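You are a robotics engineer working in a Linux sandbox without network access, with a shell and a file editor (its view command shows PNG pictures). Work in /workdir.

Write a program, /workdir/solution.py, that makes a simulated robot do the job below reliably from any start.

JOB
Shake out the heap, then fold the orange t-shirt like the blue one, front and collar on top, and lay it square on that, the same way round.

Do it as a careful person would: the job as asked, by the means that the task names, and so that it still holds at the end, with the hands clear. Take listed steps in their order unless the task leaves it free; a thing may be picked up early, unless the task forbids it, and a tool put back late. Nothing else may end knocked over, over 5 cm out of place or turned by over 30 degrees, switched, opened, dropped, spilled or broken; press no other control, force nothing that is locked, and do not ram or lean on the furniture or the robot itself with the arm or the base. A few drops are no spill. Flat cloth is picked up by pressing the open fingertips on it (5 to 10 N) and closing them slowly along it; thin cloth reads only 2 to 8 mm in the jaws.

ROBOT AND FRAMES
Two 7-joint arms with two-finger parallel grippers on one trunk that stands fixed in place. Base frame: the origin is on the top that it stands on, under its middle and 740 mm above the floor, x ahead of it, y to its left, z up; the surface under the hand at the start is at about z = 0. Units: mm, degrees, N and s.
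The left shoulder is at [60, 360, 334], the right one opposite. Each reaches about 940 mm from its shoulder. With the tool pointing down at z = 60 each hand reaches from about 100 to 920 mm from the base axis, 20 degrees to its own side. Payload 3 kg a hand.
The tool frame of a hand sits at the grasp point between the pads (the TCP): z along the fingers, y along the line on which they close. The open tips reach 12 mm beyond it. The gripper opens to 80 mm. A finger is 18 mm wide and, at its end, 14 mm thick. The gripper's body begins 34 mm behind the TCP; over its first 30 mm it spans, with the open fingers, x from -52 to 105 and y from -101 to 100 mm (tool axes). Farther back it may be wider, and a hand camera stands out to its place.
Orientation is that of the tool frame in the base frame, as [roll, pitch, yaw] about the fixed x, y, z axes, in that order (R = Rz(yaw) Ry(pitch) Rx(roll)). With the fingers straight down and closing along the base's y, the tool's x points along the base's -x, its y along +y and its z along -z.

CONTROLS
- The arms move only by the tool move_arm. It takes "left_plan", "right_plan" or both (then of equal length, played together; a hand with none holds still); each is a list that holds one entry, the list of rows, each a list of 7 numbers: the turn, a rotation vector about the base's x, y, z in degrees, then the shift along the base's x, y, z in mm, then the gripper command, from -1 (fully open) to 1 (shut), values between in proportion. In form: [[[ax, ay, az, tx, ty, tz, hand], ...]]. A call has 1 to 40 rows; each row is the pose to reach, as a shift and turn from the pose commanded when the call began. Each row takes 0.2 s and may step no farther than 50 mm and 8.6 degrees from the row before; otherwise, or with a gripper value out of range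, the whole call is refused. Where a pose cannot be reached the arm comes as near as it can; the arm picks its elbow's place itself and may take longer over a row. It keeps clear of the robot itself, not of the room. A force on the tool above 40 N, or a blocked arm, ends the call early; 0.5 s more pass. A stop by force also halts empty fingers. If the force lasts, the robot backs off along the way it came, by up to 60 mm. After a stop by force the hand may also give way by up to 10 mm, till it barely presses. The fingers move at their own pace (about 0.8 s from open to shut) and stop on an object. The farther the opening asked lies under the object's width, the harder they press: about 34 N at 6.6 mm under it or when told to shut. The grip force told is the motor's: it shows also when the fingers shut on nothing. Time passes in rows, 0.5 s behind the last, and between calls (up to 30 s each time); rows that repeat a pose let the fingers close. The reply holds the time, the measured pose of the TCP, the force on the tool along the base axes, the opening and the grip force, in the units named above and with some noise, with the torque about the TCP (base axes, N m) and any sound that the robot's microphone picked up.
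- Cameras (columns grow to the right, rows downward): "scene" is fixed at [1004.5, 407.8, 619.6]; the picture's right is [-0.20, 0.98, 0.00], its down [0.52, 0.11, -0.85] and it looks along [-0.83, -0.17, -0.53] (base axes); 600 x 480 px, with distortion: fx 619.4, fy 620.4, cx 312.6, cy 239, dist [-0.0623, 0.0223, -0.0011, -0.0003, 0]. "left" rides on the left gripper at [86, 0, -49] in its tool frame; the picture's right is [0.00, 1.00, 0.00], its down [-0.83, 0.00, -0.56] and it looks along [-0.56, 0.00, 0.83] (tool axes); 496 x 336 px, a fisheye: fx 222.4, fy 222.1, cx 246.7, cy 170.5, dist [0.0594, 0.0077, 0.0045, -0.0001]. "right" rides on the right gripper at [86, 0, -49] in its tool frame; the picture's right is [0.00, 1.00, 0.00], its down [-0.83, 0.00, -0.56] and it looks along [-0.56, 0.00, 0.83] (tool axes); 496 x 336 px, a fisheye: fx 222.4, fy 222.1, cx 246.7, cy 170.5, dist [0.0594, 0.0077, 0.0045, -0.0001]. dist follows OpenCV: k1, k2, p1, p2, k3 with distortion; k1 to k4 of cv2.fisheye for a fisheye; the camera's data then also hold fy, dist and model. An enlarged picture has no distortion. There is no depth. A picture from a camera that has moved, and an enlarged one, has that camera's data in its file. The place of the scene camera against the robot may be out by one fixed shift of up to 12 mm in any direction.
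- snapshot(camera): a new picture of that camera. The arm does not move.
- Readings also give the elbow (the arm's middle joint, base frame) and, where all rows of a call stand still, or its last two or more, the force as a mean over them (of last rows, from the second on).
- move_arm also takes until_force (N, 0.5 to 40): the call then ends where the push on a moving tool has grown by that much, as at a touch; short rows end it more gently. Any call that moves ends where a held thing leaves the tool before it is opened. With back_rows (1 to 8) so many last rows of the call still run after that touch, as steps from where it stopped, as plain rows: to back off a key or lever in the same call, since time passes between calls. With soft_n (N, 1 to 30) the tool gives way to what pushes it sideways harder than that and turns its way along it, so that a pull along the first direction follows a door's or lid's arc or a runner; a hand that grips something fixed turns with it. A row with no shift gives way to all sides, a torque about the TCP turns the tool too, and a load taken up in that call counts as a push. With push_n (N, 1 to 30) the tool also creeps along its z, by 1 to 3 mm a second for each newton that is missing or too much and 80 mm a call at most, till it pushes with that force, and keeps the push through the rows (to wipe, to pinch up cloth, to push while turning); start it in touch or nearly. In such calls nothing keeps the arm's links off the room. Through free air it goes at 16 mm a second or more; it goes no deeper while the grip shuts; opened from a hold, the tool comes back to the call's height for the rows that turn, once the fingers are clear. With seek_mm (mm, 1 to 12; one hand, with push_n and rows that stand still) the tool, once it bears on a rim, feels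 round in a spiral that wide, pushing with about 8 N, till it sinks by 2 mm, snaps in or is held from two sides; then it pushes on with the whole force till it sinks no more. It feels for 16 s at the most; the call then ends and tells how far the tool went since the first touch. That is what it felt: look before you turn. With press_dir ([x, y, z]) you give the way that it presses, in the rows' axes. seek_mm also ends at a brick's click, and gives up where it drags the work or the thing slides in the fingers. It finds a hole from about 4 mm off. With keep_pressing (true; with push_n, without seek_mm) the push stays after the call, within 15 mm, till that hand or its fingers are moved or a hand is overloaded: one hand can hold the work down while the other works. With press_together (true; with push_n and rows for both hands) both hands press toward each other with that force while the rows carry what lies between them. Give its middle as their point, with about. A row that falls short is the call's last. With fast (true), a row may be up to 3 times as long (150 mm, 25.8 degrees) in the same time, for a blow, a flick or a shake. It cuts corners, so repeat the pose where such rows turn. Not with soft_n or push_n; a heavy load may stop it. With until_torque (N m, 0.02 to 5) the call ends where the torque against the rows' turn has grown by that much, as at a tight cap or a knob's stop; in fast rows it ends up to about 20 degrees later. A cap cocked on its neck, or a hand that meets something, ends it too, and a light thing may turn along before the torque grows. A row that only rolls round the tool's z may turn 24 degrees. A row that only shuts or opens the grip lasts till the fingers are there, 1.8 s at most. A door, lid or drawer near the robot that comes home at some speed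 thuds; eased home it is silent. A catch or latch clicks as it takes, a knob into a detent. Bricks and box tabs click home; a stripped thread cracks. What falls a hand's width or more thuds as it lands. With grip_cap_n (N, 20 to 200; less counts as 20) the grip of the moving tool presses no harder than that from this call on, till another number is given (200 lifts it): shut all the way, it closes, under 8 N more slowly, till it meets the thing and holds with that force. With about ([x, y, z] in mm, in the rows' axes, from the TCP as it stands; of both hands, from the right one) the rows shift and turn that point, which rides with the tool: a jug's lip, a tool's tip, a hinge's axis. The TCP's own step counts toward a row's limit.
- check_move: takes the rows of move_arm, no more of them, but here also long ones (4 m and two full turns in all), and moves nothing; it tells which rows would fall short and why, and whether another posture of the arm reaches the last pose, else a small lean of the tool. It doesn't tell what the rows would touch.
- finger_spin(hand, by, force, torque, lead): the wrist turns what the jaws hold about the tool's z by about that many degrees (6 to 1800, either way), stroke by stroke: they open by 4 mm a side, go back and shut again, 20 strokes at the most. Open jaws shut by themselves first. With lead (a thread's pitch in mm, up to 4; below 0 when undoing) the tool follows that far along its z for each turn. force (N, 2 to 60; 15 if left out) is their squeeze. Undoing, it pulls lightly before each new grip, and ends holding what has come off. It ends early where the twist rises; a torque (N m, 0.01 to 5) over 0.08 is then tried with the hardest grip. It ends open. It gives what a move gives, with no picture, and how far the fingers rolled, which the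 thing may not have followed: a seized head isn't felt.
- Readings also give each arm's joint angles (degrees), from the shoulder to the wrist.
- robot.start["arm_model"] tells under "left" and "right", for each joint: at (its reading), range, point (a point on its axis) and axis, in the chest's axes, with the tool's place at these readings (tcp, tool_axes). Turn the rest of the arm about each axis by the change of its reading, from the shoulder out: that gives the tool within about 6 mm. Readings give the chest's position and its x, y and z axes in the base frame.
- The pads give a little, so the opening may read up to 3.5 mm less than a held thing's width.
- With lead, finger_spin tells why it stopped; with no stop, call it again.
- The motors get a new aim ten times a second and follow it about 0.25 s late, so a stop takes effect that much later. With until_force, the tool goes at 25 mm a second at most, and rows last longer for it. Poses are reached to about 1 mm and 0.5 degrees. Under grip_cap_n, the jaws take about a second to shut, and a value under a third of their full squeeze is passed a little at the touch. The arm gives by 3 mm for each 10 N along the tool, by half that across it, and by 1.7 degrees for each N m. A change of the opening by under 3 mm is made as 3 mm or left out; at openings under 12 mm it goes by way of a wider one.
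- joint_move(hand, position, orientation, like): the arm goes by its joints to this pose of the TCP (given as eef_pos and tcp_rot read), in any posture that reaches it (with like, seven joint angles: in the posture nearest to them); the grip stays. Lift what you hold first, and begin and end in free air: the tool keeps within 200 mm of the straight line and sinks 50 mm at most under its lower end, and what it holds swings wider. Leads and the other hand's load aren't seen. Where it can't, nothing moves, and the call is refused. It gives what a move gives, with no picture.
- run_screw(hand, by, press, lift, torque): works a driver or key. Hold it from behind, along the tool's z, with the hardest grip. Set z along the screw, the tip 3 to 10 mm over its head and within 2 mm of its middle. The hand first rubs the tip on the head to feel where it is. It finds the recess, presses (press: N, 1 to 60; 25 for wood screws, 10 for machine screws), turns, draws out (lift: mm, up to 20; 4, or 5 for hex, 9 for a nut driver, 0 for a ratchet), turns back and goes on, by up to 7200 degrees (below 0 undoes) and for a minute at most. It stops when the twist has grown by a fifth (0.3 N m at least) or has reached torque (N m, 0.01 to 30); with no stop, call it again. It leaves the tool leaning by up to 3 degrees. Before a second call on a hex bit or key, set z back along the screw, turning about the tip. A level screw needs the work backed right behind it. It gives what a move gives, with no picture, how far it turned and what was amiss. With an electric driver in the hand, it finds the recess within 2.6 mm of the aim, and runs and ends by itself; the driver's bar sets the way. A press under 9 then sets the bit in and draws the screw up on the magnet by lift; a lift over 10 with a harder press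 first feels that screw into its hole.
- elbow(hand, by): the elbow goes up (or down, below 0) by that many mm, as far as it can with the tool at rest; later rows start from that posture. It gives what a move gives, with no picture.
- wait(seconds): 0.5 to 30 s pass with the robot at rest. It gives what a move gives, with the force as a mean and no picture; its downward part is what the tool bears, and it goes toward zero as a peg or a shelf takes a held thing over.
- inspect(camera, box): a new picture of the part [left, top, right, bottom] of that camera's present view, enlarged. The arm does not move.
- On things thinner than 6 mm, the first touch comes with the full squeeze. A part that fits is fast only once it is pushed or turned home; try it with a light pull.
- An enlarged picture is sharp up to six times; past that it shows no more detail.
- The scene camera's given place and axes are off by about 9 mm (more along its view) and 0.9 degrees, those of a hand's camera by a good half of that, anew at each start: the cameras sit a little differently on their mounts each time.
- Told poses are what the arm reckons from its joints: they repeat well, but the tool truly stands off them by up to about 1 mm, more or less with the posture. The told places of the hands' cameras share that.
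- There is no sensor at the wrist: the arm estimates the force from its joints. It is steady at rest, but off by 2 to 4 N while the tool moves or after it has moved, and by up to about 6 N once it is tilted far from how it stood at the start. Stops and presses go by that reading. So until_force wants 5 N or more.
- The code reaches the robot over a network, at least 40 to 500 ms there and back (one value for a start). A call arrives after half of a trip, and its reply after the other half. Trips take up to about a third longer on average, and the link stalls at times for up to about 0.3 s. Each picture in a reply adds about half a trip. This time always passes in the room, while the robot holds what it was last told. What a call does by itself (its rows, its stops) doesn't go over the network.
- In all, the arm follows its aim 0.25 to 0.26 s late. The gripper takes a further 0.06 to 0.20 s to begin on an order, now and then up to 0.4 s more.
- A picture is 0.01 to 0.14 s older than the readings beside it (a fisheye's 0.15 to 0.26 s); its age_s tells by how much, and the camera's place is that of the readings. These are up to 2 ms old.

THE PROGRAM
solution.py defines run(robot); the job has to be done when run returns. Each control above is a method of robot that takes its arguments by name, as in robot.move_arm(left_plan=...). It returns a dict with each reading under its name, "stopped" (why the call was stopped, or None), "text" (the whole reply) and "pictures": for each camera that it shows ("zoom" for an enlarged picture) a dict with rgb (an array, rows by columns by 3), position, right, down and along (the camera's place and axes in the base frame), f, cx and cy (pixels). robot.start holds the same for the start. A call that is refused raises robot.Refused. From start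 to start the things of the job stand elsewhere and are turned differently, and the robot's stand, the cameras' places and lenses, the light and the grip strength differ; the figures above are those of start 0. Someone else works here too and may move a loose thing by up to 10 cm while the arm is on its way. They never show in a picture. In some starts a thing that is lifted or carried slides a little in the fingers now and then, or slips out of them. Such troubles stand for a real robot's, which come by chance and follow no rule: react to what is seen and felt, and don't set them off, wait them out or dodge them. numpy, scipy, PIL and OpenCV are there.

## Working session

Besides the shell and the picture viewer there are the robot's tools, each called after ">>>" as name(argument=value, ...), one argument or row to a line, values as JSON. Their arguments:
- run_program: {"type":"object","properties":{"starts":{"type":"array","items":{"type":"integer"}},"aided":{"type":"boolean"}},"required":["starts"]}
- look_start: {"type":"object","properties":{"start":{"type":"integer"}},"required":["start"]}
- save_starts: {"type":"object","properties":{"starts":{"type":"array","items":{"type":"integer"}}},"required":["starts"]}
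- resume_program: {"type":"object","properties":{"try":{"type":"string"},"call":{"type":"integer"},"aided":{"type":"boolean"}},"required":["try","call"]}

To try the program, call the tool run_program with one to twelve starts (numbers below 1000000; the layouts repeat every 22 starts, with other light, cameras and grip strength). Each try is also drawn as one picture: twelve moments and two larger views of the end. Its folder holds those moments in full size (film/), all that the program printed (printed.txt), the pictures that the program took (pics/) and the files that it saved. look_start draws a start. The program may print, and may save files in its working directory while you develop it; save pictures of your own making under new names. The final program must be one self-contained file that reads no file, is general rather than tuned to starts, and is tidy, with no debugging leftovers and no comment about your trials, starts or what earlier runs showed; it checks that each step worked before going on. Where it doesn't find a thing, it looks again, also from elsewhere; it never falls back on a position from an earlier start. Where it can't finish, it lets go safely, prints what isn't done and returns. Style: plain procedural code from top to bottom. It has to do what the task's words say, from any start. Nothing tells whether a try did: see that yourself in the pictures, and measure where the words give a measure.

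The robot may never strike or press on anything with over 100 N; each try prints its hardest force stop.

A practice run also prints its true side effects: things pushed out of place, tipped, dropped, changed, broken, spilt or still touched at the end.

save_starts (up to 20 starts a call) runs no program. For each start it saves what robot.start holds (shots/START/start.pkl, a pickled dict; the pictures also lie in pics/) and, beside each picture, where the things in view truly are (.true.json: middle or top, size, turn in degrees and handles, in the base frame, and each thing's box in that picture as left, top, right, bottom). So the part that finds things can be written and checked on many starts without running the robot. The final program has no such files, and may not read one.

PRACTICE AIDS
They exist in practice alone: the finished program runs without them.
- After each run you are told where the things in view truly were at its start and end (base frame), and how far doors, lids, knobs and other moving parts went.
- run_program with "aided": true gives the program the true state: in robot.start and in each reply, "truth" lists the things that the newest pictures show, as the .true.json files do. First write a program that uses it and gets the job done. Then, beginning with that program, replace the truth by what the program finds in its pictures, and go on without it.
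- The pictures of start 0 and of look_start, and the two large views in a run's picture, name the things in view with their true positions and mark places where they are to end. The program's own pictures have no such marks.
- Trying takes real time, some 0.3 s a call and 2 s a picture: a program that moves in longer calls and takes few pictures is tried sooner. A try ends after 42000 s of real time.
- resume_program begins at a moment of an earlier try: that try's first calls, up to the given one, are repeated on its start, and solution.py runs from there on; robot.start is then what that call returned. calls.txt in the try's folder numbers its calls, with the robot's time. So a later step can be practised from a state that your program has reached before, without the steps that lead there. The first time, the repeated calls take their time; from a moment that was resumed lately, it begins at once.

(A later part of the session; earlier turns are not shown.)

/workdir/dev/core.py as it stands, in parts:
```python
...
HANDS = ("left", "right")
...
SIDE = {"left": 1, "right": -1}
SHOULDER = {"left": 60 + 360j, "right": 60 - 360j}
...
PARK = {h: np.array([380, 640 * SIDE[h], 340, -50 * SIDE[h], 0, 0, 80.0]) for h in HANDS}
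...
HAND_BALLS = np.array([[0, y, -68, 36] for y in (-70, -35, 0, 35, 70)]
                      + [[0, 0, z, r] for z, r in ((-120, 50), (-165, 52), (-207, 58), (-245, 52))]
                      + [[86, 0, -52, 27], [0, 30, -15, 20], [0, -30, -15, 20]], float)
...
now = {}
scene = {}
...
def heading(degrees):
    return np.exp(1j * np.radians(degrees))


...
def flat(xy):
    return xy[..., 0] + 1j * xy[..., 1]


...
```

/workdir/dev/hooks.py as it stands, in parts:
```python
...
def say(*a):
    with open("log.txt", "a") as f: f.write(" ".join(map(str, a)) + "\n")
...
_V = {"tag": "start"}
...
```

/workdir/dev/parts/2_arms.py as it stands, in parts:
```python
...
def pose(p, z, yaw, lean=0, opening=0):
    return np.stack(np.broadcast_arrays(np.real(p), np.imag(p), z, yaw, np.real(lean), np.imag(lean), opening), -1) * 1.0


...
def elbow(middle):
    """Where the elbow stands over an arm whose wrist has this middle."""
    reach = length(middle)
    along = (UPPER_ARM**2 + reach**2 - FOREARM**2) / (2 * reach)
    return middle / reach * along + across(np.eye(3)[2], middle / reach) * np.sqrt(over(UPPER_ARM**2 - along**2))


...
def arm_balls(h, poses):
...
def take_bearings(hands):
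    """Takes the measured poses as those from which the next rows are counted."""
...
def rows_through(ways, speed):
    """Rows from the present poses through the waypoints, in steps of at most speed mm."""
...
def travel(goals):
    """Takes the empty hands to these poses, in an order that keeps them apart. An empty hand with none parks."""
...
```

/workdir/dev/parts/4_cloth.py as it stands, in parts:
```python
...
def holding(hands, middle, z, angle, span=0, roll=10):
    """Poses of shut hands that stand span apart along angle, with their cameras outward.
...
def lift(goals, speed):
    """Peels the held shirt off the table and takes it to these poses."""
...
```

View /tmp/m.png

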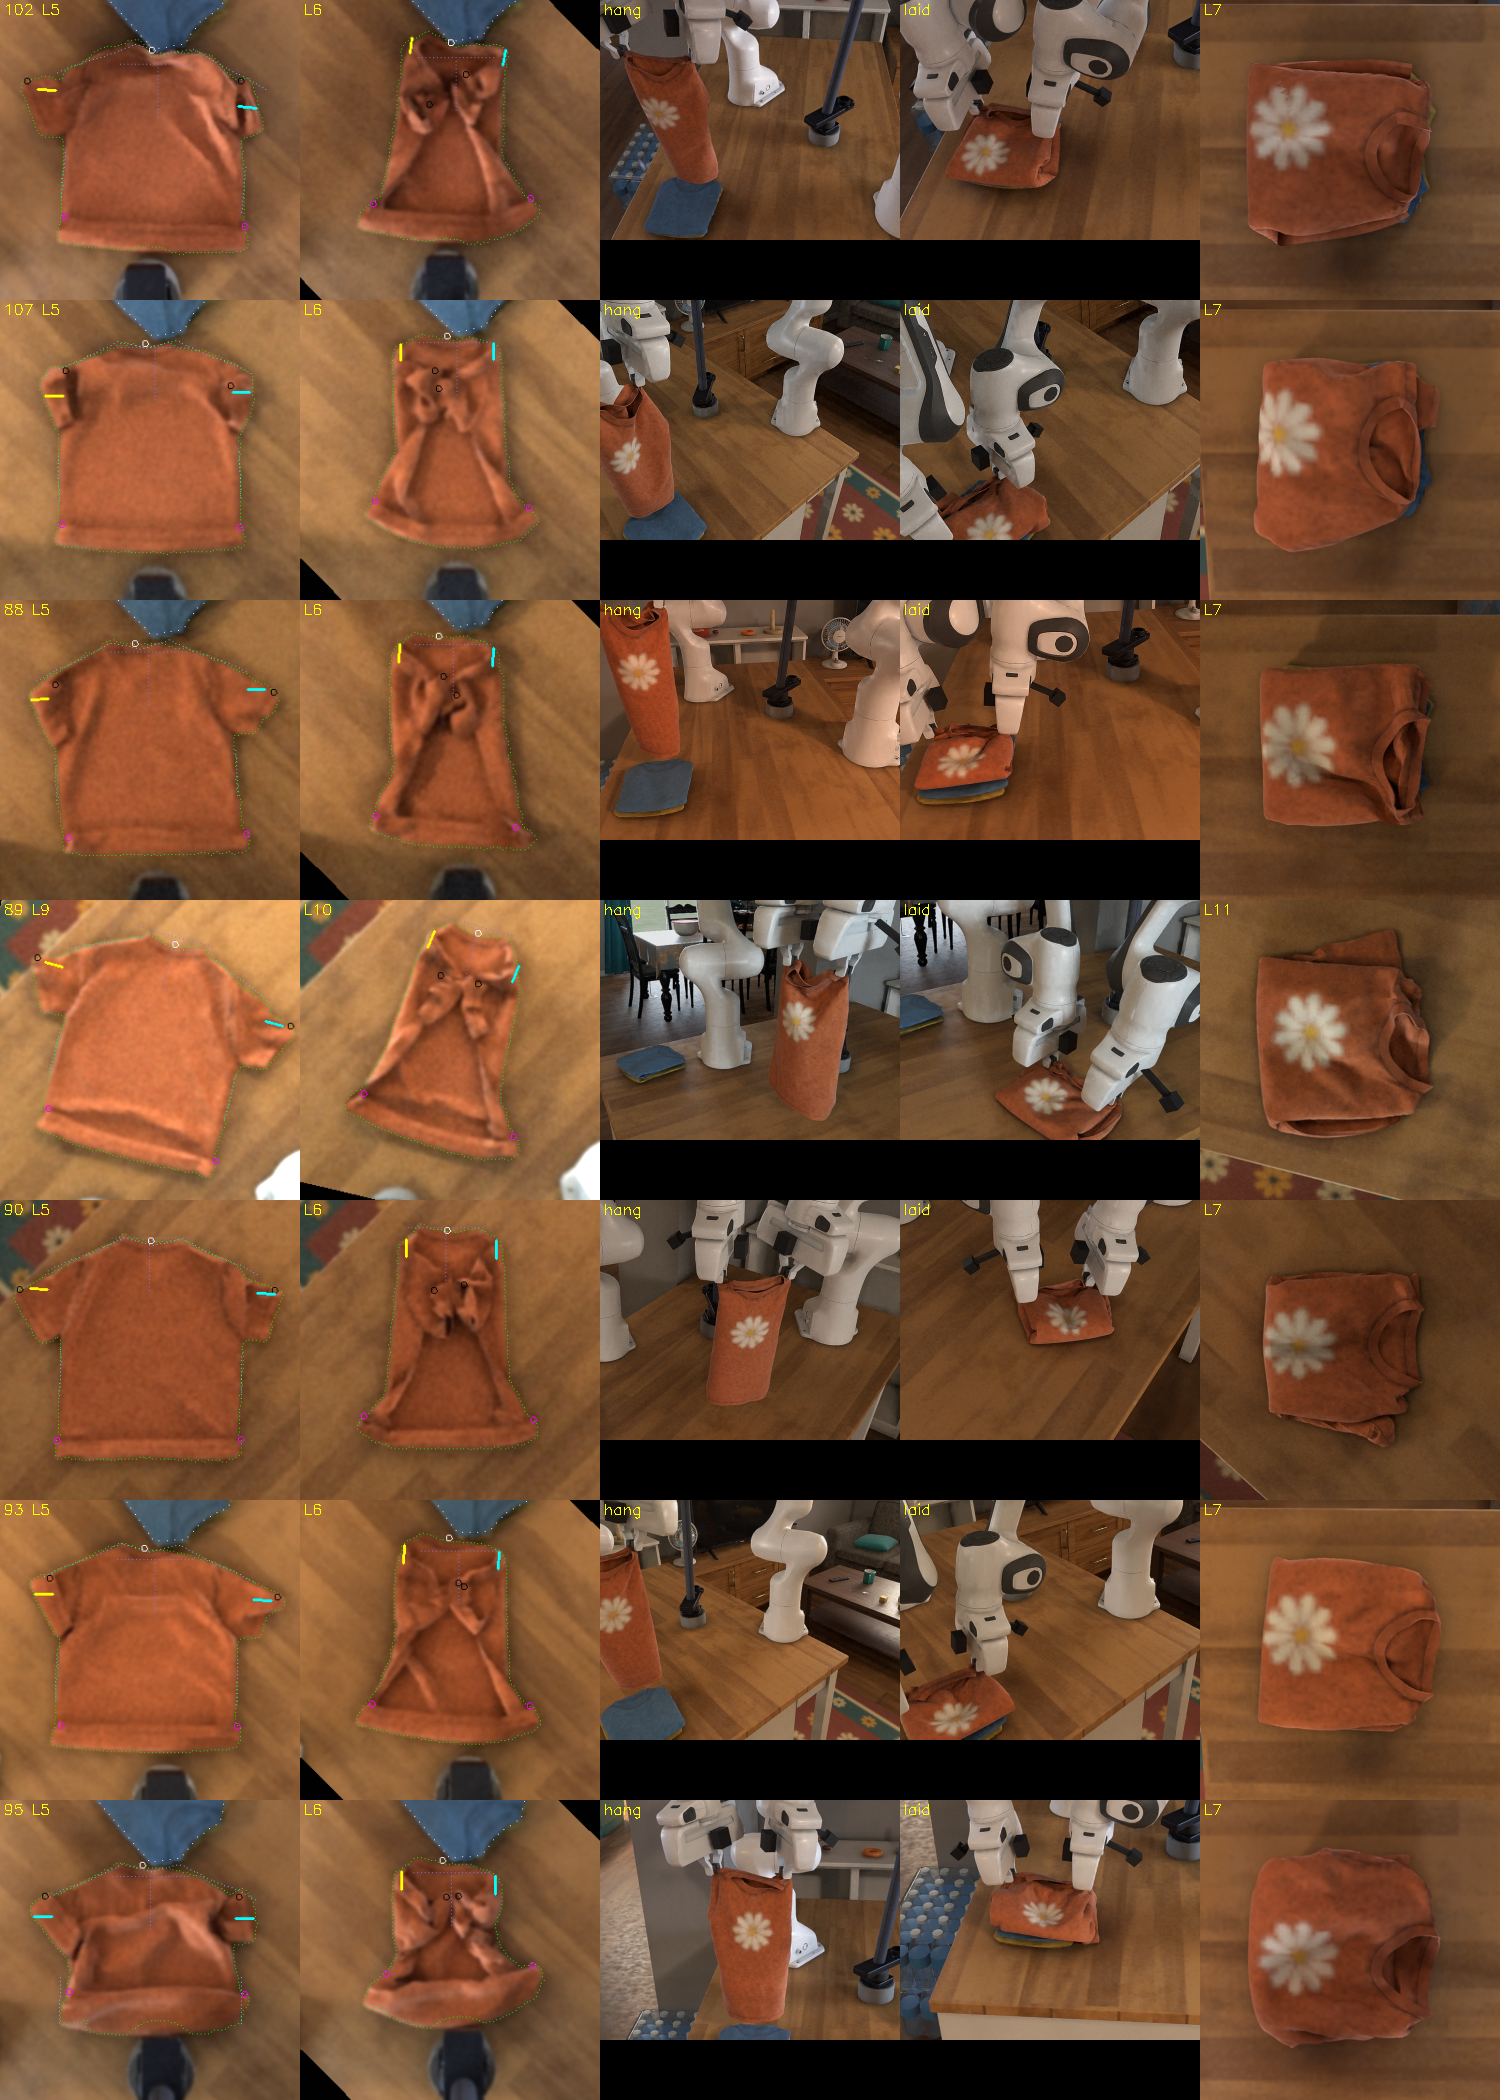

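```bash
cd /workdir && cp -r dev/parts dev/parts_h && for f in 1_head 2_arms 3_sight 4_cloth 5_spread; do diff dev/parts_v2/$f.py dev/parts/$f.py; done; sed -n 150,220p dev/parts_v2/6_fold.py; cat dev/mock3.py; cat mockall.sh build.sh
```

```text
42d41
< GATHER, TWIST, INSET = 22, 0, 31
47c47
<     """The poses, leaning just enough to keep the wrist in easy reach and the elbow off a wall behind.
---
>     """The poses, leaning just enough to keep the wrist in easy reach and off the trunk, and the elbow off a wall behind.
53c53,54
<     lean = lean_of(tried) + np.arange(0, 56, 2) * np.where(abs(radial) < 450, unit(unit(radial) + 2), -unit(radial))
---
>     near = np.hypot(abs(radial), tried[..., 2] + 210 - SHOULDER_Z) < 620
>     lean = lean_of(tried) + np.arange(0, 56, 2) * np.where(near, unit(unit(radial) + 2), -unit(radial))
58c59
<     strain += over(-(flat(elbow(middle)) / unit(flat(middle))).real - 125)
---
>     strain += over(-(flat(elbow(middle)) / unit(flat(middle))).real - 125) + over(190 - abs(flat(middle) + SHOULDER[h]))
94c95
<         margins += [2 * (reach - 214), 2 * (706 - reach), 3 * (155 - abs(twist)),
---
>         margins += [2 * (reach - 214), 2 * (706 - reach), 3 * (155 - abs(twist)), abs(flat(middle) + SHOULDER[h]) - 170,
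180c181
<     moves = [(h, goal) for h, goal in moves if length((goal - now[h])[:6]) > 8]
---
>     moves = sorted(((h, goal) for h, goal in moves if length((goal - now[h])[:6]) > 8), key=lambda m: m[0] in goals)
80,82c80,81
<     share = np.array([0.05, 0.3, 0.8, 1])
<     detour = (scene["shirt"] - start) * np.array([0.08, 0.3, 0.4, 0]) - (end - start) * share * (share < 1)
<     ways = {}
---
>     middle = start + (scene["shirt"] - start) * np.array([0.08, 0.3, 0.4, 0.2, 0]) + (end - start) * np.array([0, 0, 0, 0.5, 1])
>     share, ways = np.array([0, 0.1, 0.4, 0.7, 1]), {}
83a83
>         first, last = flat(now[h]) - start + 1e-6, flat(goal) - end + 1e-6
85c85,86
<         ways[h][:, :3] += in_space(detour, (goal[2] - now[h][2]) * np.array([0.1, 0.2, 0.2, 0]))
---
>         z = now[h][2] + (goal[2] - now[h][2]) * np.array([0.15, 0.5, 1, 1, 1])
>         ways[h][:, :3] = in_space(middle + first * (last / first) ** share, z)
95c96
<     for h in HANDS:
---
>     for h in (None, *HANDS):
97c98,101
<             if h in keeper:
---
>             if h is None:
>                 if not keeper and any(map(holds, HANDS)):
>                     set_down(shut_hands())
>             elif h in keeper:
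99,100d102
<             elif holds(h) and not keeper:
<                 set_down([h])
102c104,105
<                 go({h: pose(flat(now[h]), np.maximum(now[h][2], [0, 0, 0, 150]), now[h][3], lean_of(now[h]), 34)})
---
>                 go({h: pose(flat(now[h]), now[h][2] + np.zeros(3), now[h][3], lean_of(now[h]), 34)})
>                 go({h: pose(flat(now[h]), max(now[h][2], 150), now[h][3], lean_of(now[h]), 34)})
70c70
<     """Takes the hem's corners and lays the shirt out with its collar away from the robot."""
---
>     """Takes the hem's corners and lays the shirt's upper half out, with its collar away from the robot."""
72,74c72,74
<     frame, laid, cost = toward_trunk(HEM_DROP - 6)
<     cost += crowding(frame, [25, 32 + 76j, -30 + 195j, -90 + 230j, -170 + 195j, -250 + 145j]) + pair_cost(frame, -40 + 72j)
<     cost += sum(np.minimum(*(awkward(h, place(frame, -102 + s)) for h in HANDS)) for s in (160j, -160j)) + 3 * over(180 - laid)
---
>     frame, laid, cost = toward_trunk(190)
>     cost += crowding(frame, [25, 32 + 76j, -30 + 195j, -90 + 230j, -170 + 195j, -195 + 145j]) + pair_cost(frame, -50 + 72j)
>     cost += sum(np.minimum(*(awkward(h, place(frame, -102 + s)) for h in HANDS)) for s in (160j, -160j)) + 3 * over(160 - laid)
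76,77c76
<     set_down(HANDS)
<     scene["lay"] = "by the hem", lay
---
>     fold_hem(lay)
        raise RuntimeError("the pile is out of reach")
    pinch(grips, 44, frame[1], 4)
    go(way)
    check_hold(grips)
    scene["shirt"] = goal
    let_go(grips, -direction, 44)


# ---------------------------------------------------------------- the job

def advance():
    """Looks at the shirt and does the next step. True once it lies folded on the pile."""
    if shut_hands():
        return spread(shut_hands()[0], shut_hands()[0])
    shirt = look() if scene["shirt"] is not None else None
    if shirt is None:
        scene["shirt"] = survey(now["dice"].uniform(-12, 12) if "camera_error" in scene else 0)
        return False
    how, frame = scene["lay"]
    if how == "by two tips" and scene["hitches"] < 2:
        return spread_further(shirt, frame)
    if how == "by the hem" and scene["hitches"] < 2:
        frame, ready = top_of(shirt, frame)
        if not ready:
            return spread_by_sleeve(shirt, frame, (1, -1))
        how = "face down"
        scene.update(lay=(how, frame), folds=0)
    if how == "face down" and fold(shirt, frame):
        return False
    if how == "folded" and (frame := folded_frame(shirt)):
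        return off_target(frame) < 20 or carry(shirt, frame)
    return spread_by_tip(shirt, abs(shirt["edge"][0] - shirt["middle"]))


def run(robot):
    scene.clear()
    scene.update(shirt=None, lay=(None, None), hitches=0)
    now.clear()
    now.update(robot=robot, reply=robot.start, dice=np.random.default_rng(0))
    take_bearings(HANDS)
    for _ in range(ROUNDS):
        try:
            if advance():
                print("The orange t-shirt lies folded on the blue one.")
                return
            scene["hitches"] = 0
        except (RuntimeError, robot.Refused) as hitch:
            print("step broken off:", hitch)
            scene["hitches"] += 1
            recover(scene["hitches"] < 2)
    recover(False)
    print("Not done: the orange t-shirt does not lie neatly folded on the blue one.")
# scripted cloth + IK check for the v2 program: mock3.py <layout> [variant]
import sys,os,pickle,numpy as np,cv2,shutil
from scipy.spatial.transform import Rotation as Rot
sys.path.insert(0,'/workdir/dev'); sys.path.insert(0,'/workdir'); import cal
from dry import Dry
from lib0 import project
L=int(sys.argv[1]); VAR=int(sys.argv[2]) if len(sys.argv)>2 else 0
d=f'/tmp/mock/{L}_{VAR}'; shutil.rmtree(d,ignore_errors=True); os.makedirs(d); os.chdir(d); os.environ['MOCKDIR']=d; os.environ['LIMIT']='700'
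G={}; exec(compile(open('/workdir/solution.py').read(),'solution.py','exec'),G)
SC=pickle.load(open('/workdir/dev/scenes.pkl','rb'))[L]
place,mirrored,flat,unit,local=G['place'],G['mirrored'],G['flat'],G['unit'],G['local']
C={'poly':SC['heap']+np.exp(1j*np.arange(14)*np.pi/7)*np.tile([105,80],7),'daisy':None,'tips':0,'hem':0,'line':0}
def dense(p): return np.concatenate([np.linspace(a,b,12) for a,b in zip(p,np.roll(p,-1))])
class M(Dry):
    def __init__(s,i): super().__init__(i,G['say']); s.sv=cal.survey(i)
    def move_arm(s,**k):
        r=super().move_arm(**k)
        for h in ('left','right'): s.r[h+'_opening']=r[h+'_opening']=max(r[h+'_opening'],5)
        return r
    def snapshot(s,camera):
        s.r['time']+=.4; s.n+=1
        for k,(h,p) in enumerate(s.sv):
            if h==camera: s.sv.pop(k); return {'pictures':{camera:p}}
        p=dict(s.start['pictures'][camera]); R=Rot.from_euler('xyz',s.r[camera+'_tcp_rot'],degrees=True)
        p['position']=list(np.array(s.r[camera+'_eef_pos'])+R.apply([86,0,-49]));p['right']=R.apply([0,1,0]);p['down']=R.apply([-.828,0,-.561]);p['along']=R.apply([-.561,0,.828])
        q=G['corrected']({**p,'hand':camera})
        im=np.zeros_like(p['rgb']); im[:]=(130,90,55)
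        def fill(poly,z,c):
            u,v,_=project(q,G['in_space'](poly,z)); cv2.fillPoly(im,[(np.c_[u,v]*16).astype('i4')],c,cv2.LINE_8,4)
        fill(dense(place(SC['pile'],mirrored(G['FOLDED']))),35,(55,75,95))
        P=dense(C['poly']); fill(P,G['height'](P)+4,(150,78,48))
        if C['daisy'] is not None: P=C['daisy']+43*np.exp(1j*np.arange(20)*np.pi/10); fill(P,G['height'](P)+4,(160,150,135))
        p['rgb']=im
        return {'pictures':{camera:p}}
def laid(fr,hands,frame,l,cost,drop,spans):
    now=G['now']; back=min(local(fr,np.mean([flat(now[h]) for h in hands])).real-50,-150); C['daisy']=None
    def cut(P): q=local(fr,dense(P)); return place(fr,np.maximum(q.real,back)+1j*q.imag)
    if drop==420:
        C['line']+=1; s=-30 if C['line']==1 else 85
        C['poly']=place(fr,np.array([s,s-50+45j,-290+50j,-290-50j,s-60-55j]))
    elif drop==290:
        C['tips']+=1
        if C['tips']==1:
            side=-1 if VAR else 1
            S=mirrored(G['TOP']+G['SLEEVE']+[-372+143j]); f=(0,G['heading'](-36*side)); P=place(f,S); P=P-P.real.max()-1j*place(f,-145).imag
            C['poly']=cut(place(fr,P)); C['daisy']=None
        else: C['poly']=cut(place(fr,mirrored([0,143j,-200+143j,-260+180j])))
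    else:
        C['hem']+=1; C['fr']=fr
        C['poly']=cut(place(fr,mirrored(G['TOP']+[-75+185j,-160+185j,-170+146j,-372+143j])))
        if VAR and C['hem']==1: C['daisy']=place(fr,-140)
G['_wrap']('shake_and_lay',laid)
def half(r,fr): C['fr']=fr; C['daisy']=None; C['poly']=place(fr,mirrored(G['TOP']+[-75+185j,-160+185j,-170+146j,-191+143j]))
G['_wrap']('fold_hem',half)
def sleeve(r,shirt,frame,s):
    q=local(C['fr'],C['poly']); lim=88; C['poly']=place(C['fr'],q.real+1j*s*np.minimum(q.imag*s,lim))
G['_wrap']('fold_sleeve',sleeve)
def packet(fr): C['poly']=place(fr,mirrored([88,97+48j,82+84j,-96+82j,-96])); C['daisy']=place(fr,-48)
def lg(r,hands,toward,*a):
    if len(hands)==2 and G['_V']['tag']=='folded': packet((G['scene']['shirt'],toward))
G['_wrap']('let_go',lg); G['_wrap']('carry',lambda *a: packet(G['scene']['pile']))
G['run'](M(L)); print(open('log.txt').read())
#!/bin/bash
cd /workdir
for f in ${FACES:-0 1}; do for l in ${@:-0 1 2 3 5 6 7 9 10 12 14 19}; do echo "$l $f"; done; done | xargs -P2 -L1 sh -c 'timeout 500 python3 dev/mock3.py $0 $1 > /tmp/mock_$0_$1.txt 2>&1'
for f in ${FACES:-0 1}; do for l in ${@:-0 1 2 3 5 6 7 9 10 12 14 19}; do echo "== $l $f: $(grep -o 'step=[a-zX]*' /tmp/mock_${l}_$f.txt | cut -c6- | tr '\n' ' ') $(grep ^end /tmp/mock_${l}_$f.txt)"; grep -E '!!|broken|Error|Not done|letting' /tmp/mock_${l}_$f.txt | cut -c1-170 | uniq | head -4; done; done
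#!/bin/bash
cd /workdir; cat dev/parts/[1-6]_*.py > dev/core.py; cat dev/core.py dev/hooks.py "$@" > solution.py; python3 -m py_compile solution.py && wc -l dev/core.py
```

```bash
cd /workdir && sed -n 38,50p runs/036_start162/calls.txt | cut -c1-300; cat dev/dry.py | head -70
```

```text
38 85.8 s move_arm
39 90.4 s move_arm
40 94.1 s move_arm
41 97.6 s joint_move
42 99.0 s wait
43 99.4 s snapshot
44 102.7 s joint_move
45 104.1 s move_arm
46 106.8 s move_arm
47 110.9 s move_arm
48 112.7 s move_arm
49 114.1 s wait
50 116.0 s move_arm
# dry run of solution.py (an experiment) with a robot that only follows; reports IK trouble
import sys,os,pickle,json,numpy as np,shutil
from scipy.spatial.transform import Rotation as Rot
sys.path.insert(0,'/workdir/dev'); import kin
class Refused(Exception): pass
class Dry:
    Refused=Refused
    def __init__(s,i,say):
        s.start=pickle.load(open(f'/workdir/shots/{i}/start.pkl','rb')); s.say=say
        s.r=dict(s.start); s.r['pictures']={}; s.q={h:s.start[h+'_joint angles'] for h in ('left','right')}; s.n=0
    def gaps(s,Q,n,bad=''):
        g=gp=999
        for i in range(n):
            sp=[kin.spheres(h,Q[h][i] if h in Q else s.q[h]) for h in ('left','right')]
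            if kin.gap(*sp)<g:
                D=np.linalg.norm(sp[0][:,None,:3]-sp[1][None,:,:3],axis=2)-sp[0][:,None,3]-sp[1][None,:,3]; a,b=np.unravel_index(D.argmin(),D.shape)
                info=f"row {i}/{n} {list(Q)} L{a}{sp[0][a,:3].round()} R{b}{sp[1][b,:3].round()} q3 {[int((Q[h][i] if h in Q else s.q[h])[2]) for h in ('left','right')]}"
            g=min(g,kin.gap(*sp)); gp=min(gp,kin.gap(sp[0],kin.POLE),kin.gap(sp[1],kin.POLE))
        if bad or g<5 or gp<10: s.say(f'!! call {s.n} gap {g:.0f} pole {gp:.0f}',bad,info)
    def move_arm(s,left_plan=None,right_plan=None,fast=False,**kw):
        n=None; Q={}; s.n+=1; bad=''
        assert not(fast and 'push_n' in kw)
        for h,p in (('left',left_plan),('right',right_plan)):
            if p is None: continue
            json.dumps([p,fast,kw])
            a=np.array(p[0]); assert 1<=len(a)<=40 and a.shape[1]==7 and n in (None,len(a)); n=len(a)
            assert np.abs(a[:,6]).max()<=1,a[:,6]
            b=np.vstack([np.zeros(7),a]); k=3 if fast else 1
            assert np.linalg.norm(np.diff(b[:,3:6],axis=0),axis=1).max()<=50*k,'step'
            R=Rot.from_rotvec(b[:,:3],degrees=True)
            assert np.degrees((R[1:]*R[:-1].inv()).magnitude()).max()<=8.6*k,'turn'
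            Q[h]=[]; R0=Rot.from_euler('xyz',s.r[h+'_tcp_rot'],degrees=True)
            for i in range(n):
                s.q[h],e,ea,mg=kin.ik(h,np.array(s.r[h+'_eef_pos'])+a[i,3:6],(R[i+1]*R0).as_matrix(),s.q[h],9); Q[h].append(s.q[h])
                if e>3 or ea>2: bad=f' REACH {h} row {i} {np.round(np.array(s.r[h+"_eef_pos"])+a[i,3:6])} e={e:.0f} {ea:.0f} q={np.round(s.q[h])}'
            s.r[h+'_eef_pos']=[round(float(v),1) for v in np.array(s.r[h+'_eef_pos'])+a[-1,3:6]]
            s.r[h+'_tcp_rot']=list((R[-1]*R0).as_euler('xyz',degrees=True))
            s.r[h+'_opening']=max(4,40*(1-a[-1,6])); s.r[h+'_joint angles']=list(s.q[h])
        s.gaps(Q,n,bad)
        s.r['time']=round(s.r['time']+.2*n+.7,1); s.r['stopped']=None
        return dict(s.r)
    def joint_move(s,hand,position,orientation,like):
        json.dumps([position,orientation,like]); s.n+=1
        q,e,ea,mg=kin.ik(hand,np.array(position),Rot.from_euler('xyz',orientation,degrees=True).as_matrix(),like,30)
        s.gaps({hand:np.linspace(s.q[hand],q,10)},10,f' JM REACH {hand} {np.round(position)} {e:.0f} {ea:.0f} {np.round(q)}' if e>3 or ea>2 else '')
        s.q[hand]=q; s.r[hand+'_eef_pos']=[round(v,1) for v in position]; s.r[hand+'_tcp_rot']=orientation; s.r[hand+'_joint angles']=list(q)
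        s.r['time']=round(s.r['time']+2.4,1); s.r['stopped']=None
        return dict(s.r)
    def wait(s,seconds): s.r['time']+=seconds+.3; return dict(s.r)
    def snapshot(s,camera): return {'pictures':{camera:s.start['pictures'][camera]}}
    def inspect(s,camera,box): return {'pictures':{'zoom':s.start['pictures'][camera]}}
if __name__=='__main__':
    d='/tmp/mock/dry'; shutil.rmtree(d,ignore_errors=True); os.makedirs(d); os.chdir(d); os.environ['MOCKDIR']=d
    G={}; exec(compile(open('/workdir/solution.py').read(),'solution.py','exec'),G)
    G['run'](Dry(int(sys.argv[1]) if len(sys.argv)>1 else 10,G['say']))
    for l in open('log.txt'):
        if not l.startswith(('down','pinched')): print(l.rstrip()[:150])
```

```bash
cd /workdir && cat > dev/x37.py <<'E'
# cloth-free: how does the right elbow move in lays and lifts
def ab(p): q = (p[0] + 1j * p[1] - SHOULDER["right"]) / heading(45); return round(q.real), round(-q.imag)
def tell(tag):
    R = now["reply"]; model = arm_balls("right", now["right"])[0][len(HAND_BALLS)]
    say(f"{tag:8s}", now["right"][:6].round().astype(int).tolist(), "elbow ab", ab(R["right_elbow"]), round(R["right_elbow"][2]), "model", ab(model), np.round(R["right_joint angles"]).astype(int).tolist(), R["stopped"] or "")
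_go = go
def go(ways, speed=45, may_stop=False, **k):
    if not _V.get("split"): return _go(ways, speed, may_stop, **k)
    rows = rows_through(ways, speed); n = len(next(iter(rows.values())))
    for i in range(0, n, 2):
        try: _go({h: r[i:i + 2] for h, r in rows.items()}, speed)
        finally: tell(f" row{i}")
def check_hold(hands): pass
def run(robot):
    now.update(robot=robot, reply=robot.start); take_bearings(HANDS)
    PARK.update({h: np.array([460, 570 * SIDE[h], 340, -50 * SIDE[h], 0, 0, 80.0]) for h in HANDS})
    scene.update(shirt=300 + 0j, table=(heading(45) * 1j ** np.arange(4), np.array([650, 257, 257, 430.])))
    for raise_elbow in (0, 1):
      for start, end in ((267 + 92j, 300 - 180j), (194 + 118j, 300 - 200j)):
        try:
            _V["split"] = 0
            travel({"right": pose(start, 150, 90, 0, 30)}); tell("swing")
            go({"right": pose(start, 90, 90, 0, 0)}); tell("down")
            lift({"right": pose(300 + 110j, 535, 90)}, 90); tell("lift")
            go({"right": pose(np.array([300 + 85j, end]), np.array([415, 150]), 90)}); tell("laid")
            travel({"left": pose(330 + 140j, 150, -90, 0, 30)}); go({"left": pose(330 + 140j, 120, -90, 0, 0)})
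            if raise_elbow:
                t = now["reply"]["time"]; now["reply"] = robot.elbow(hand="right", by=100); tell(f"elbow{now['reply']['time'] - t:.1f}")
            _V["split"] = 1
            lift(holding(HANDS, 400 + 40j, 405, 100, 360), 90); tell("lift2")
            go(holding(HANDS, np.array([380 + 40j, 200 + 0j]), np.array([290, 100]), 100, np.array([360, 260]))); tell("laid2")
        except (RuntimeError, robot.Refused) as e: say("broken", e); tell("stop")
        _V["split"] = 0
        try: go({h: pose(flat(now[h]), 160, now[h][3], 0, 30) for h in HANDS}); travel({}); tell("park")
        except (RuntimeError, robot.Refused) as e: say("broken", e)
E
./build.sh dev/x37.py && python3 dev/dry.py 8 | head -50
```

```text
1189 dev/core.pyTraceback (most recent call last):
  File "/workdir/dev/dry.py", line 55, in <module>
    G['run'](Dry(int(sys.argv[1]) if len(sys.argv)>1 else 10,G['say']))
    ~~~~~~~~^^^^^^^^^^^^^^^^^^^^^^^^^^^^^^^^^^^^^^^^^^^^^^^^^^^^^^^^^^^
  File "solution.py", line 1348, in run
    lift(holding(HANDS, 400 + 40j, 405, 100, 360), 90); tell("lift2")
         ~~~~~~~^^^^^^^^^^^^^^^^^^^^^^^^^^^^^^^^^
  File "solution.py", line 673, in holding
    poses[h] = pose(p, np.maximum(z, height(p, 5) + 22), angle - 90 - 90 * SIDE[h], outward * lean)
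                                     ~~~~~~^^^^^^
  File "solution.py", line 115, in height
    return scene["pile_top"] * np.clip(1 - off_pile(p) / slope, 0, 1)
           ~~~~~^^^^^^^^^^^^
KeyError: 'pile_top'
```

```bash
cd /workdir && sed -i 's/scene.update(shirt=300 + 0j,/scene.update(shirt=300 + 0j, pile=(560 + 100j, heading(-135)), pile_top=41,/' dev/x37.py && sed -i 's/    def wait(s,seconds)/    def elbow(s,hand,by): return dict(s.r)\n    def wait(s,seconds)/' dev/dry.py && ./build.sh dev/x37.py && python3 dev/dry.py 8 | grep -v row | head -50
```

```text
1189 dev/core.py
swing    [267, 92, 150, 90, 0, 0] elbow ab (190, 15) 599 model (120, -45) [63, 9, 3, 138, -1, 33, -24]
lift     [300, 110, 535, 90, 0, 0] elbow ab (190, 15) 599 model (54, -18) [58, -5, 5, 94, 0, 91, -27]
laid     [300, -180, 150, 90, 4, 1] elbow ab (190, 15) 599 model (-35, -6) [44, -20, -9, 171, -3, 32, -52]
lift2    [431, -137, 405, 100, 0, 0] elbow ab (190, 15) 599 model (-44, -11) [44, -23, -11, 131, -5, 71, -65]
laid2    [223, -128, 100, 100, 11, 4] elbow ab (190, 15) 599 model (33, -3) [53, -8, 1, 170, 15, 29, -60]
park     [460, -570, 340, 50, 0, 0] elbow ab (190, 15) 599 model (-4, -13) [-28, -17, 0, 136, 0, 61, -78]
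swing    [194, 118, 150, 90, 6, 2] elbow ab (190, 15) 599 model (120, -62) [68, 10, 5, 135, 6, 39, -21]
lift     [300, 110, 535, 90, 0, 0] elbow ab (190, 15) 599 model (54, -18) [59, -5, 4, 94, 0, 91, -27]
laid     [300, -200, 150, 90, 8, 2] elbow ab (190, 15) 599 model (-36, -9) [42, -21, -12, 171, -2, 37, -56]
lift2    [431, -137, 405, 100, 0, 0] elbow ab (190, 15) 599 model (-44, -11) [42, -23, -10, 131, -4, 71, -66]
laid2    [223, -128, 100, 100, 11, 4] elbow ab (190, 15) 599 model (33, -3) [53, -8, 1, 170, 15, 29, -60]
park     [460, -570, 340, 50, 0, 0] elbow ab (190, 15) 599 model (-4, -13) [-28, -17, 0, 136, 0, 61, -78]
swing    [267, 92, 150, 90, 0, 0] elbow ab (190, 15) 599 model (120, -45) [63, 9, 3, 138, -1, 33, -24]
lift     [300, 110, 535, 90, 0, 0] elbow ab (190, 15) 599 model (54, -18) [58, -5, 5, 94, 0, 91, -27]
laid     [300, -180, 150, 90, 4, 1] elbow ab (190, 15) 599 model (-35, -6) [44, -20, -9, 171, -3, 32, -52]
elbow0.0 [300, -180, 150, 90, 4, 1] elbow ab (190, 15) 599 model (-35, -6) [44, -20, -9, 171, -3, 32, -52]
lift2    [431, -137, 405, 100, 0, 0] elbow ab (190, 15) 599 model (-44, -11) [44, -23, -11, 131, -5, 71, -65]
laid2    [223, -128, 100, 100, 11, 4] elbow ab (190, 15) 599 model (33, -3) [53, -8, 1, 170, 15, 29, -60]
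park     [460, -570, 340, 50, 0, 0] elbow ab (190, 15) 599 model (-4, -13) [-28, -17, 0, 136, 0, 61, -78]
swing    [194, 118, 150, 90, 6, 2] elbow ab (190, 15) 599 model (120, -62) [68, 10, 5, 135, 6, 39, -21]
lift     [300, 110, 535, 90, 0, 0] elbow ab (190, 15) 599 model (54, -18) [59, -5, 4, 94, 0, 91, -27]
laid     [300, -200, 150, 90, 8, 2] elbow ab (190, 15) 599 model (-36, -9) [42, -21, -12, 171, -2, 37, -56]
elbow0.0 [300, -200, 150, 90, 8, 2] elbow ab (190, 15) 599 model (-36, -9) [42, -21, -12, 171, -2, 37, -56]
lift2    [431, -137, 405, 100, 0, 0] elbow ab (190, 15) 599 model (-44, -11) [42, -23, -10, 131, -4, 71, -66]
laid2    [223, -128, 100, 100, 11, 4] elbow ab (190, 15) 599 model (33, -3) [53, -8, 1, 170, 15, 29, -60]
park     [460, -570, 340, 50, 0, 0] elbow ab (190, 15) 599 model (-4, -13) [-28, -17, 0, 136, 0, 61, -78]
```

>>> run_program(
  starts=[184,191],
)

```text
start 184: the program ran to its end; ended at 96 s after 47 calls; force stops 0; side effects: none; picture: runs/037_start184/film.png
truly, at the start (base frame, mm): orange t-shirt middle [369.0, 369.0, 33.0], its own corners (two of the hem, then the upper outer ends) [[306.0, 287.0, 3.0], [384.0, 330.0, 1.0], [466.0, 344.0, 4.0], [289.0, 429.0, 1.0]], the middle of its top edge [426.0, 453.0, 11.0], 23% lying open; folded blue t-shirt middle [547.0, 167.0, 30.0], turned 141.0 degrees; folded yellow t-shirt middle [549.0, 157.0, 10.0], turned 138.0 degrees
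truly, at the end (base frame, mm): orange t-shirt middle [369.0, 369.0, 33.0], its own corners (two of the hem, then the upper outer ends) [[306.0, 287.0, 3.0], [384.0, 330.0, 1.0], [466.0, 344.0, 4.0], [289.0, 429.0, 1.0]], the middle of its top edge [426.0, 453.0, 11.0], 23% lying open

start 191: the program ran to its end; ended at 148 s after 75 calls; force stops 0; side effects: none; picture: runs/037_start191/film.png
truly, at the start (base frame, mm): orange t-shirt middle [310.0, 314.0, 33.0], its own corners (two of the hem, then the upper outer ends) [[241.0, 237.0, 3.0], [321.0, 275.0, 1.0], [405.0, 282.0, 4.0], [234.0, 380.0, 1.0]], the middle of its top edge [373.0, 394.0, 11.0], 23% lying open; folded blue t-shirt middle [465.0, 72.0, 30.0], turned 132.0 degrees; folded yellow t-shirt middle [464.0, 65.0, 10.0], turned 129.0 degrees
truly, at the end (base frame, mm): orange t-shirt middle [310.0, 314.0, 33.0], its own corners (two of the hem, then the upper outer ends) [[241.0, 237.0, 3.0], [321.0, 275.0, 1.0], [405.0, 282.0, 4.0], [234.0, 380.0, 1.0]], the middle of its top edge [373.0, 394.0, 11.0], 23% lying open
```

```bash
cd /workdir && cut -c1-190 runs/037_start184/log.txt | head -70; echo; cut -c1-190 runs/037_start191/log.txt | head -40
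```

```text
swing    [267, 92, 150, 90, 0, 0] elbow ab (122, -46) 633 model (120, -45) [66, 9, 0, 138, 0, 33, -25] 
down     [267, 92, 90, 90, 0, 0] elbow ab (162, -60) 611 model (160, -60) [65, 17, 0, 138, 0, 25, -25] 
lift     [300, 110, 535, 90, 0, 0] elbow ab (54, -18) 655 model (54, -18) [63, -4, 0, 94, 0, 91, -27] 
laid     [300, -180, 150, 90, 4, 1] elbow ab (-37, 26) 657 model (-35, -6) [49, -21, -16, 172, -8, 33, -49] 
 row0    [299, -177, 233, 90, 7, 1] elbow ab (-112, 33) 639 model (-105, -18) [50, -35, -16, 165, -7, 55, -48] 
 row2    [300, -177, 270, 91, 9, 2] elbow ab (-123, 21) 636 model (-118, -22) [47, -37, -12, 161, -3, 64, -51] stopped in row 2 (right hand): the arm was blocked; the commanded pose is now t
broken stopped in row 2 (right hand): the arm was blocked; the commanded pose is now the measured one
stop     [300, -177, 270, 91, 9, 2] elbow ab (-123, 21) 636 model (-118, -22) [47, -37, -12, 161, -3, 64, -51] stopped in row 2 (right hand): the arm was blocked; the commanded pose is now t
park     [460, -570, 340, 50, 0, 0] elbow ab (-3, -13) 660 model (-4, -13) [-28, -17, 1, 136, 0, 61, -78] 
swing    [194, 118, 150, 90, 5, 2] elbow ab (123, -59) 631 model (119, -62) [67, 10, 7, 135, 5, 39, -20] 
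down     [194, 118, 90, 90, 6, 2] elbow ab (159, -78) 608 model (155, -81) [69, 18, 4, 135, 7, 30, -23] 
lift     [300, 110, 535, 90, 0, 0] elbow ab (56, -18) 655 model (54, -18) [63, -4, 0, 94, 0, 91, -27] 
laid     [300, -200, 150, 90, 8, 2] elbow ab (-42, 28) 657 model (-36, -9) [48, -22, -19, 171, -6, 37, -54] 
 row0    [299, -195, 233, 90, 9, 2] elbow ab (-114, 31) 638 model (-105, -25) [48, -35, -17, 165, -7, 58, -52] 
 row2    [300, -193, 269, 91, 10, 2] elbow ab (-130, 31) 632 model (-119, -29) [48, -38, -16, 161, -6, 66, -52] stopped in row 2 (right hand): the arm was blocked; the commanded pose is now 
broken stopped in row 2 (right hand): the arm was blocked; the commanded pose is now the measured one
stop     [300, -193, 269, 91, 10, 2] elbow ab (-130, 31) 632 model (-119, -29) [48, -38, -16, 161, -6, 66, -52] stopped in row 2 (right hand): the arm was blocked; the commanded pose is now 
park     [460, -570, 340, 50, 0, 0] elbow ab (-3, -11) 660 model (-4, -12) [-28, -17, 1, 136, 0, 61, -78] 
swing    [267, 92, 150, 90, 0, 0] elbow ab (123, -42) 634 model (120, -45) [62, 9, 3, 138, -2, 33, -24] 
down     [267, 92, 90, 90, 0, 0] elbow ab (163, -60) 611 model (160, -60) [65, 18, 0, 138, 0, 25, -24] 
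lift     [300, 110, 535, 90, 0, 0] elbow ab (55, -18) 656 model (54, -18) [62, -4, 0, 94, 0, 91, -27] 
laid     [300, -180, 150, 90, 4, 1] elbow ab (-36, 26) 658 model (-35, -6) [50, -21, -16, 171, -7, 33, -50] 
elbow0.9 [300, -180, 150, 90, 4, 1] elbow ab (-36, 26) 658 model (-35, -6) [50, -21, -16, 171, -7, 33, -49] 
 row0    [299, -177, 233, 90, 7, 1] elbow ab (-111, 32) 640 model (-105, -18) [50, -34, -16, 165, -7, 55, -49] 
 row2    [300, -177, 272, 91, 9, 2] elbow ab (-124, 21) 636 model (-117, -23) [47, -37, -12, 160, -3, 64, -52] stopped in row 2 (right hand): the arm was blocked; the commanded pose is now t
broken stopped in row 2 (right hand): the arm was blocked; the commanded pose is now the measured one
stop     [300, -177, 272, 91, 9, 2] elbow ab (-124, 21) 636 model (-117, -23) [47, -37, -12, 160, -3, 64, -52] stopped in row 2 (right hand): the arm was blocked; the commanded pose is now t
park     [460, -570, 340, 50, 0, 0] elbow ab (-2, -12) 660 model (-4, -13) [-28, -17, 1, 136, 0, 61, -78] 
swing    [193, 118, 150, 90, 6, 2] elbow ab (122, -61) 631 model (119, -62) [69, 10, 5, 135, 6, 39, -21] 
down     [194, 118, 90, 90, 6, 2] elbow ab (160, -77) 608 model (155, -81) [68, 18, 5, 135, 6, 31, -22] 
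lift     [300, 110, 535, 90, 0, 0] elbow ab (54, -18) 656 model (54, -18) [62, -5, 1, 94, 0, 90, -27] 
laid     [300, -200, 150, 90, 8, 2] elbow ab (-42, 29) 657 model (-36, -9) [48, -22, -19, 171, -6, 37, -54] 
elbow0.8 [300, -200, 150, 90, 8, 2] elbow ab (-42, 29) 657 model (-36, -9) [48, -22, -19, 171, -6, 37, -54] 
 row0    [299, -195, 233, 90, 9, 2] elbow ab (-115, 32) 638 model (-105, -25) [48, -35, -18, 165, -7, 58, -52] 
 row2    [301, -194, 258, 91, 10, 2] elbow ab (-124, 21) 635 model (-115, -29) [46, -37, -14, 162, -4, 63, -54] stopped in row 2 (right hand): the arm was blocked (forearm on something outsi
broken stopped in row 2 (right hand): the arm was blocked (forearm on something outside); the commanded pose is now the measured one
stop     [301, -194, 258, 91, 10, 2] elbow ab (-124, 21) 635 model (-115, -29) [46, -37, -14, 162, -4, 63, -54] stopped in row 2 (right hand): the arm was blocked (forearm on something outsi
park     [460, -570, 340, 50, 0, 0] elbow ab (-1, -13) 660 model (-4, -13) [-29, -17, 1, 136, 0, 61, -78] 

swing    [266, 92, 150, 90, 0, 0] elbow ab (122, -44) 634 model (120, -45) [64, 9, 1, 138, 0, 33, -24] 
down     [267, 92, 90, 90, 0, 0] elbow ab (164, -58) 611 model (160, -60) [64, 18, 2, 138, -1, 25, -24] 
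lift     [300, 110, 535, 90, 0, 0] elbow ab (55, -18) 655 model (54, -18) [62, -4, 1, 94, 0, 91, -27] 
laid     [300, -180, 150, 90, 4, 1] elbow ab (-36, 26) 658 model (-35, -6) [49, -21, -16, 171, -7, 33, -50] 
 row0    [299, -177, 233, 90, 7, 1] elbow ab (-110, 31) 640 model (-105, -18) [50, -34, -15, 165, -7, 55, -49] 
 row2    [305, -178, 341, 92, 14, 3] elbow ab (-127, 35) 633 model (-116, -28) [51, -38, -15, 149, -3, 80, -52] 
 row4    [371, -159, 405, 97, 1, 0] elbow ab (-110, 35) 639 model (-103, -23) [52, -34, -16, 139, -9, 76, -56] 
 row6    [431, -137, 405, 100, 0, 0] elbow ab (-52, 35) 655 model (-44, -11) [53, -24, -19, 131, -8, 72, -62] 
lift2    [431, -137, 405, 100, 0, 0] elbow ab (-52, 35) 655 model (-44, -11) [53, -24, -19, 131, -8, 72, -62] 
 row0    [418, -137, 328, 100, 0, 0] elbow ab (-47, 32) 656 model (-40, -9) [52, -23, -19, 142, -8, 60, -61] 
 row2    [384, -136, 263, 100, 2, 1] elbow ab (-40, 36) 656 model (-35, -7) [54, -22, -20, 151, -9, 51, -59] 
 row4    [330, -133, 209, 100, 5, 2] elbow ab (-33, 32) 657 model (-33, -4) [56, -21, -18, 159, -7, 46, -56] 
 row6    [276, -131, 154, 100, 8, 3] elbow ab (-9, 26) 659 model (-12, 0) [60, -17, -16, 166, -2, 38, -54] 
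 row8    [223, -128, 100, 100, 11, 4] elbow ab (37, 8) 658 model (33, -3) [67, -9, -15, 170, 9, 28, -56] 
laid2    [223, -128, 100, 100, 11, 4] elbow ab (37, 8) 658 model (33, -3) [67, -9, -15, 170, 9, 28, -56] 
park     [460, -570, 340, 50, 0, 0] elbow ab (-3, -11) 660 model (-4, -12) [-28, -17, 0, 136, 0, 61, -78] 
swing    [194, 118, 150, 90, 6, 2] elbow ab (122, -61) 631 model (119, -62) [69, 10, 5, 135, 6, 39, -22] 
down     [194, 118, 90, 90, 6, 2] elbow ab (160, -78) 608 model (155, -81) [69, 18, 5, 135, 5, 31, -21] 
lift     [300, 110, 535, 90, 0, 0] elbow ab (54, -18) 656 model (54, -18) [62, -4, 1, 94, 0, 91, -27] 
laid     [300, -200, 150, 90, 8, 2] elbow ab (-42, 29) 657 model (-36, -9) [48, -22, -19, 171, -7, 37, -53] 
 row0    [299, -195, 233, 90, 9, 2] elbow ab (-117, 33) 637 model (-105, -25) [49, -35, -18, 165, -8, 58, -51] 
 row2    [306, -192, 341, 92, 15, 3] elbow ab (-134, 34) 630 model (-118, -34) [50, -39, -16, 150, -4, 81, -54] 
 row4    [371, -165, 405, 97, 2, 0] elbow ab (-112, 35) 639 model (-102, -25) [51, -35, -16, 139, -8, 77, -57] 
 row6    [431, -137, 405, 100, 0, 0] elbow ab (-52, 33) 655 model (-44, -11) [53, -24, -19, 131, -8, 72, -62] 
lift2    [431, -137, 405, 100, 0, 0] elbow ab (-52, 33) 655 model (-44, -11) [53, -24, -19, 131, -8, 72, -62] 
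 row0    [418, -137, 328, 100, 0, 0] elbow ab (-47, 33) 656 model (-40, -9) [52, -23, -19, 142, -8, 60, -61] 
 row2    [384, -136, 263, 100, 2, 1] elbow ab (-39, 30) 657 model (-35, -7) [52, -22, -18, 151, -8, 51, -59] 
 row4    [330, -133, 209, 100, 5, 2] elbow ab (-35, 32) 657 model (-33, -4) [56, -21, -18, 159, -6, 46, -56] 
 row6    [276, -131, 154, 100, 8, 3] elbow ab (-10, 25) 659 model (-12, 0) [60, -17, -16, 166, -1, 38, -54] 
 row8    [223, -128, 100, 100, 11, 4] elbow ab (37, 7) 658 model (33, -3) [67, -9, -14, 170, 9, 28, -56] 
laid2    [223, -128, 100, 100, 11, 4] elbow ab (37, 7) 658 model (33, -3) [67, -9, -14, 170, 9, 28, -56] 
park     [460, -571, 340, 50, 0, 0] elbow ab (-2, -11) 660 model (-3, -11) [-29, -16, 1, 135, 0, 61, -78] 
swing    [266, 92, 149, 90, 0, 0] elbow ab (123, -45) 633 model (121, -45) [64, 9, 1, 138, 0, 33, -24] 
down     [267, 92, 90, 90, 0, 0] elbow ab (163, -58) 611 model (160, -60) [64, 17, 1, 138, -1, 25, -24] 
lift     [300, 110, 535, 90, 0, 0] elbow ab (54, -18) 656 model (54, -18) [62, -5, 1, 94, 0, 91, -27] 
laid     [300, -180, 150, 90, 4, 1] elbow ab (-37, 25) 658 model (-35, -6) [49, -21, -16, 171, -7, 33, -50] 
elbow1.2 [300, -180, 150, 90, 4, 1] elbow ab (-37, 24) 658 model (-35, -6) [49, -21, -15, 171, -7, 33, -50] 
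 row0    [299, -177, 233, 90, 7, 1] elbow ab (-112, 32) 639 model (-105, -18) [50, -35, -16, 165, -7, 54, -49] 
 row2    [305, -178, 341, 92, 14, 3] elbow ab (-127, 35) 633 model (-116, -28) [51, -38, -16, 149, -3, 80, -52] 
 row4    [371, -159, 405, 97, 1, 0] elbow ab (-112, 37) 639 model (-103, -23) [52, -35, -16, 139, -8, 76, -56] 
```

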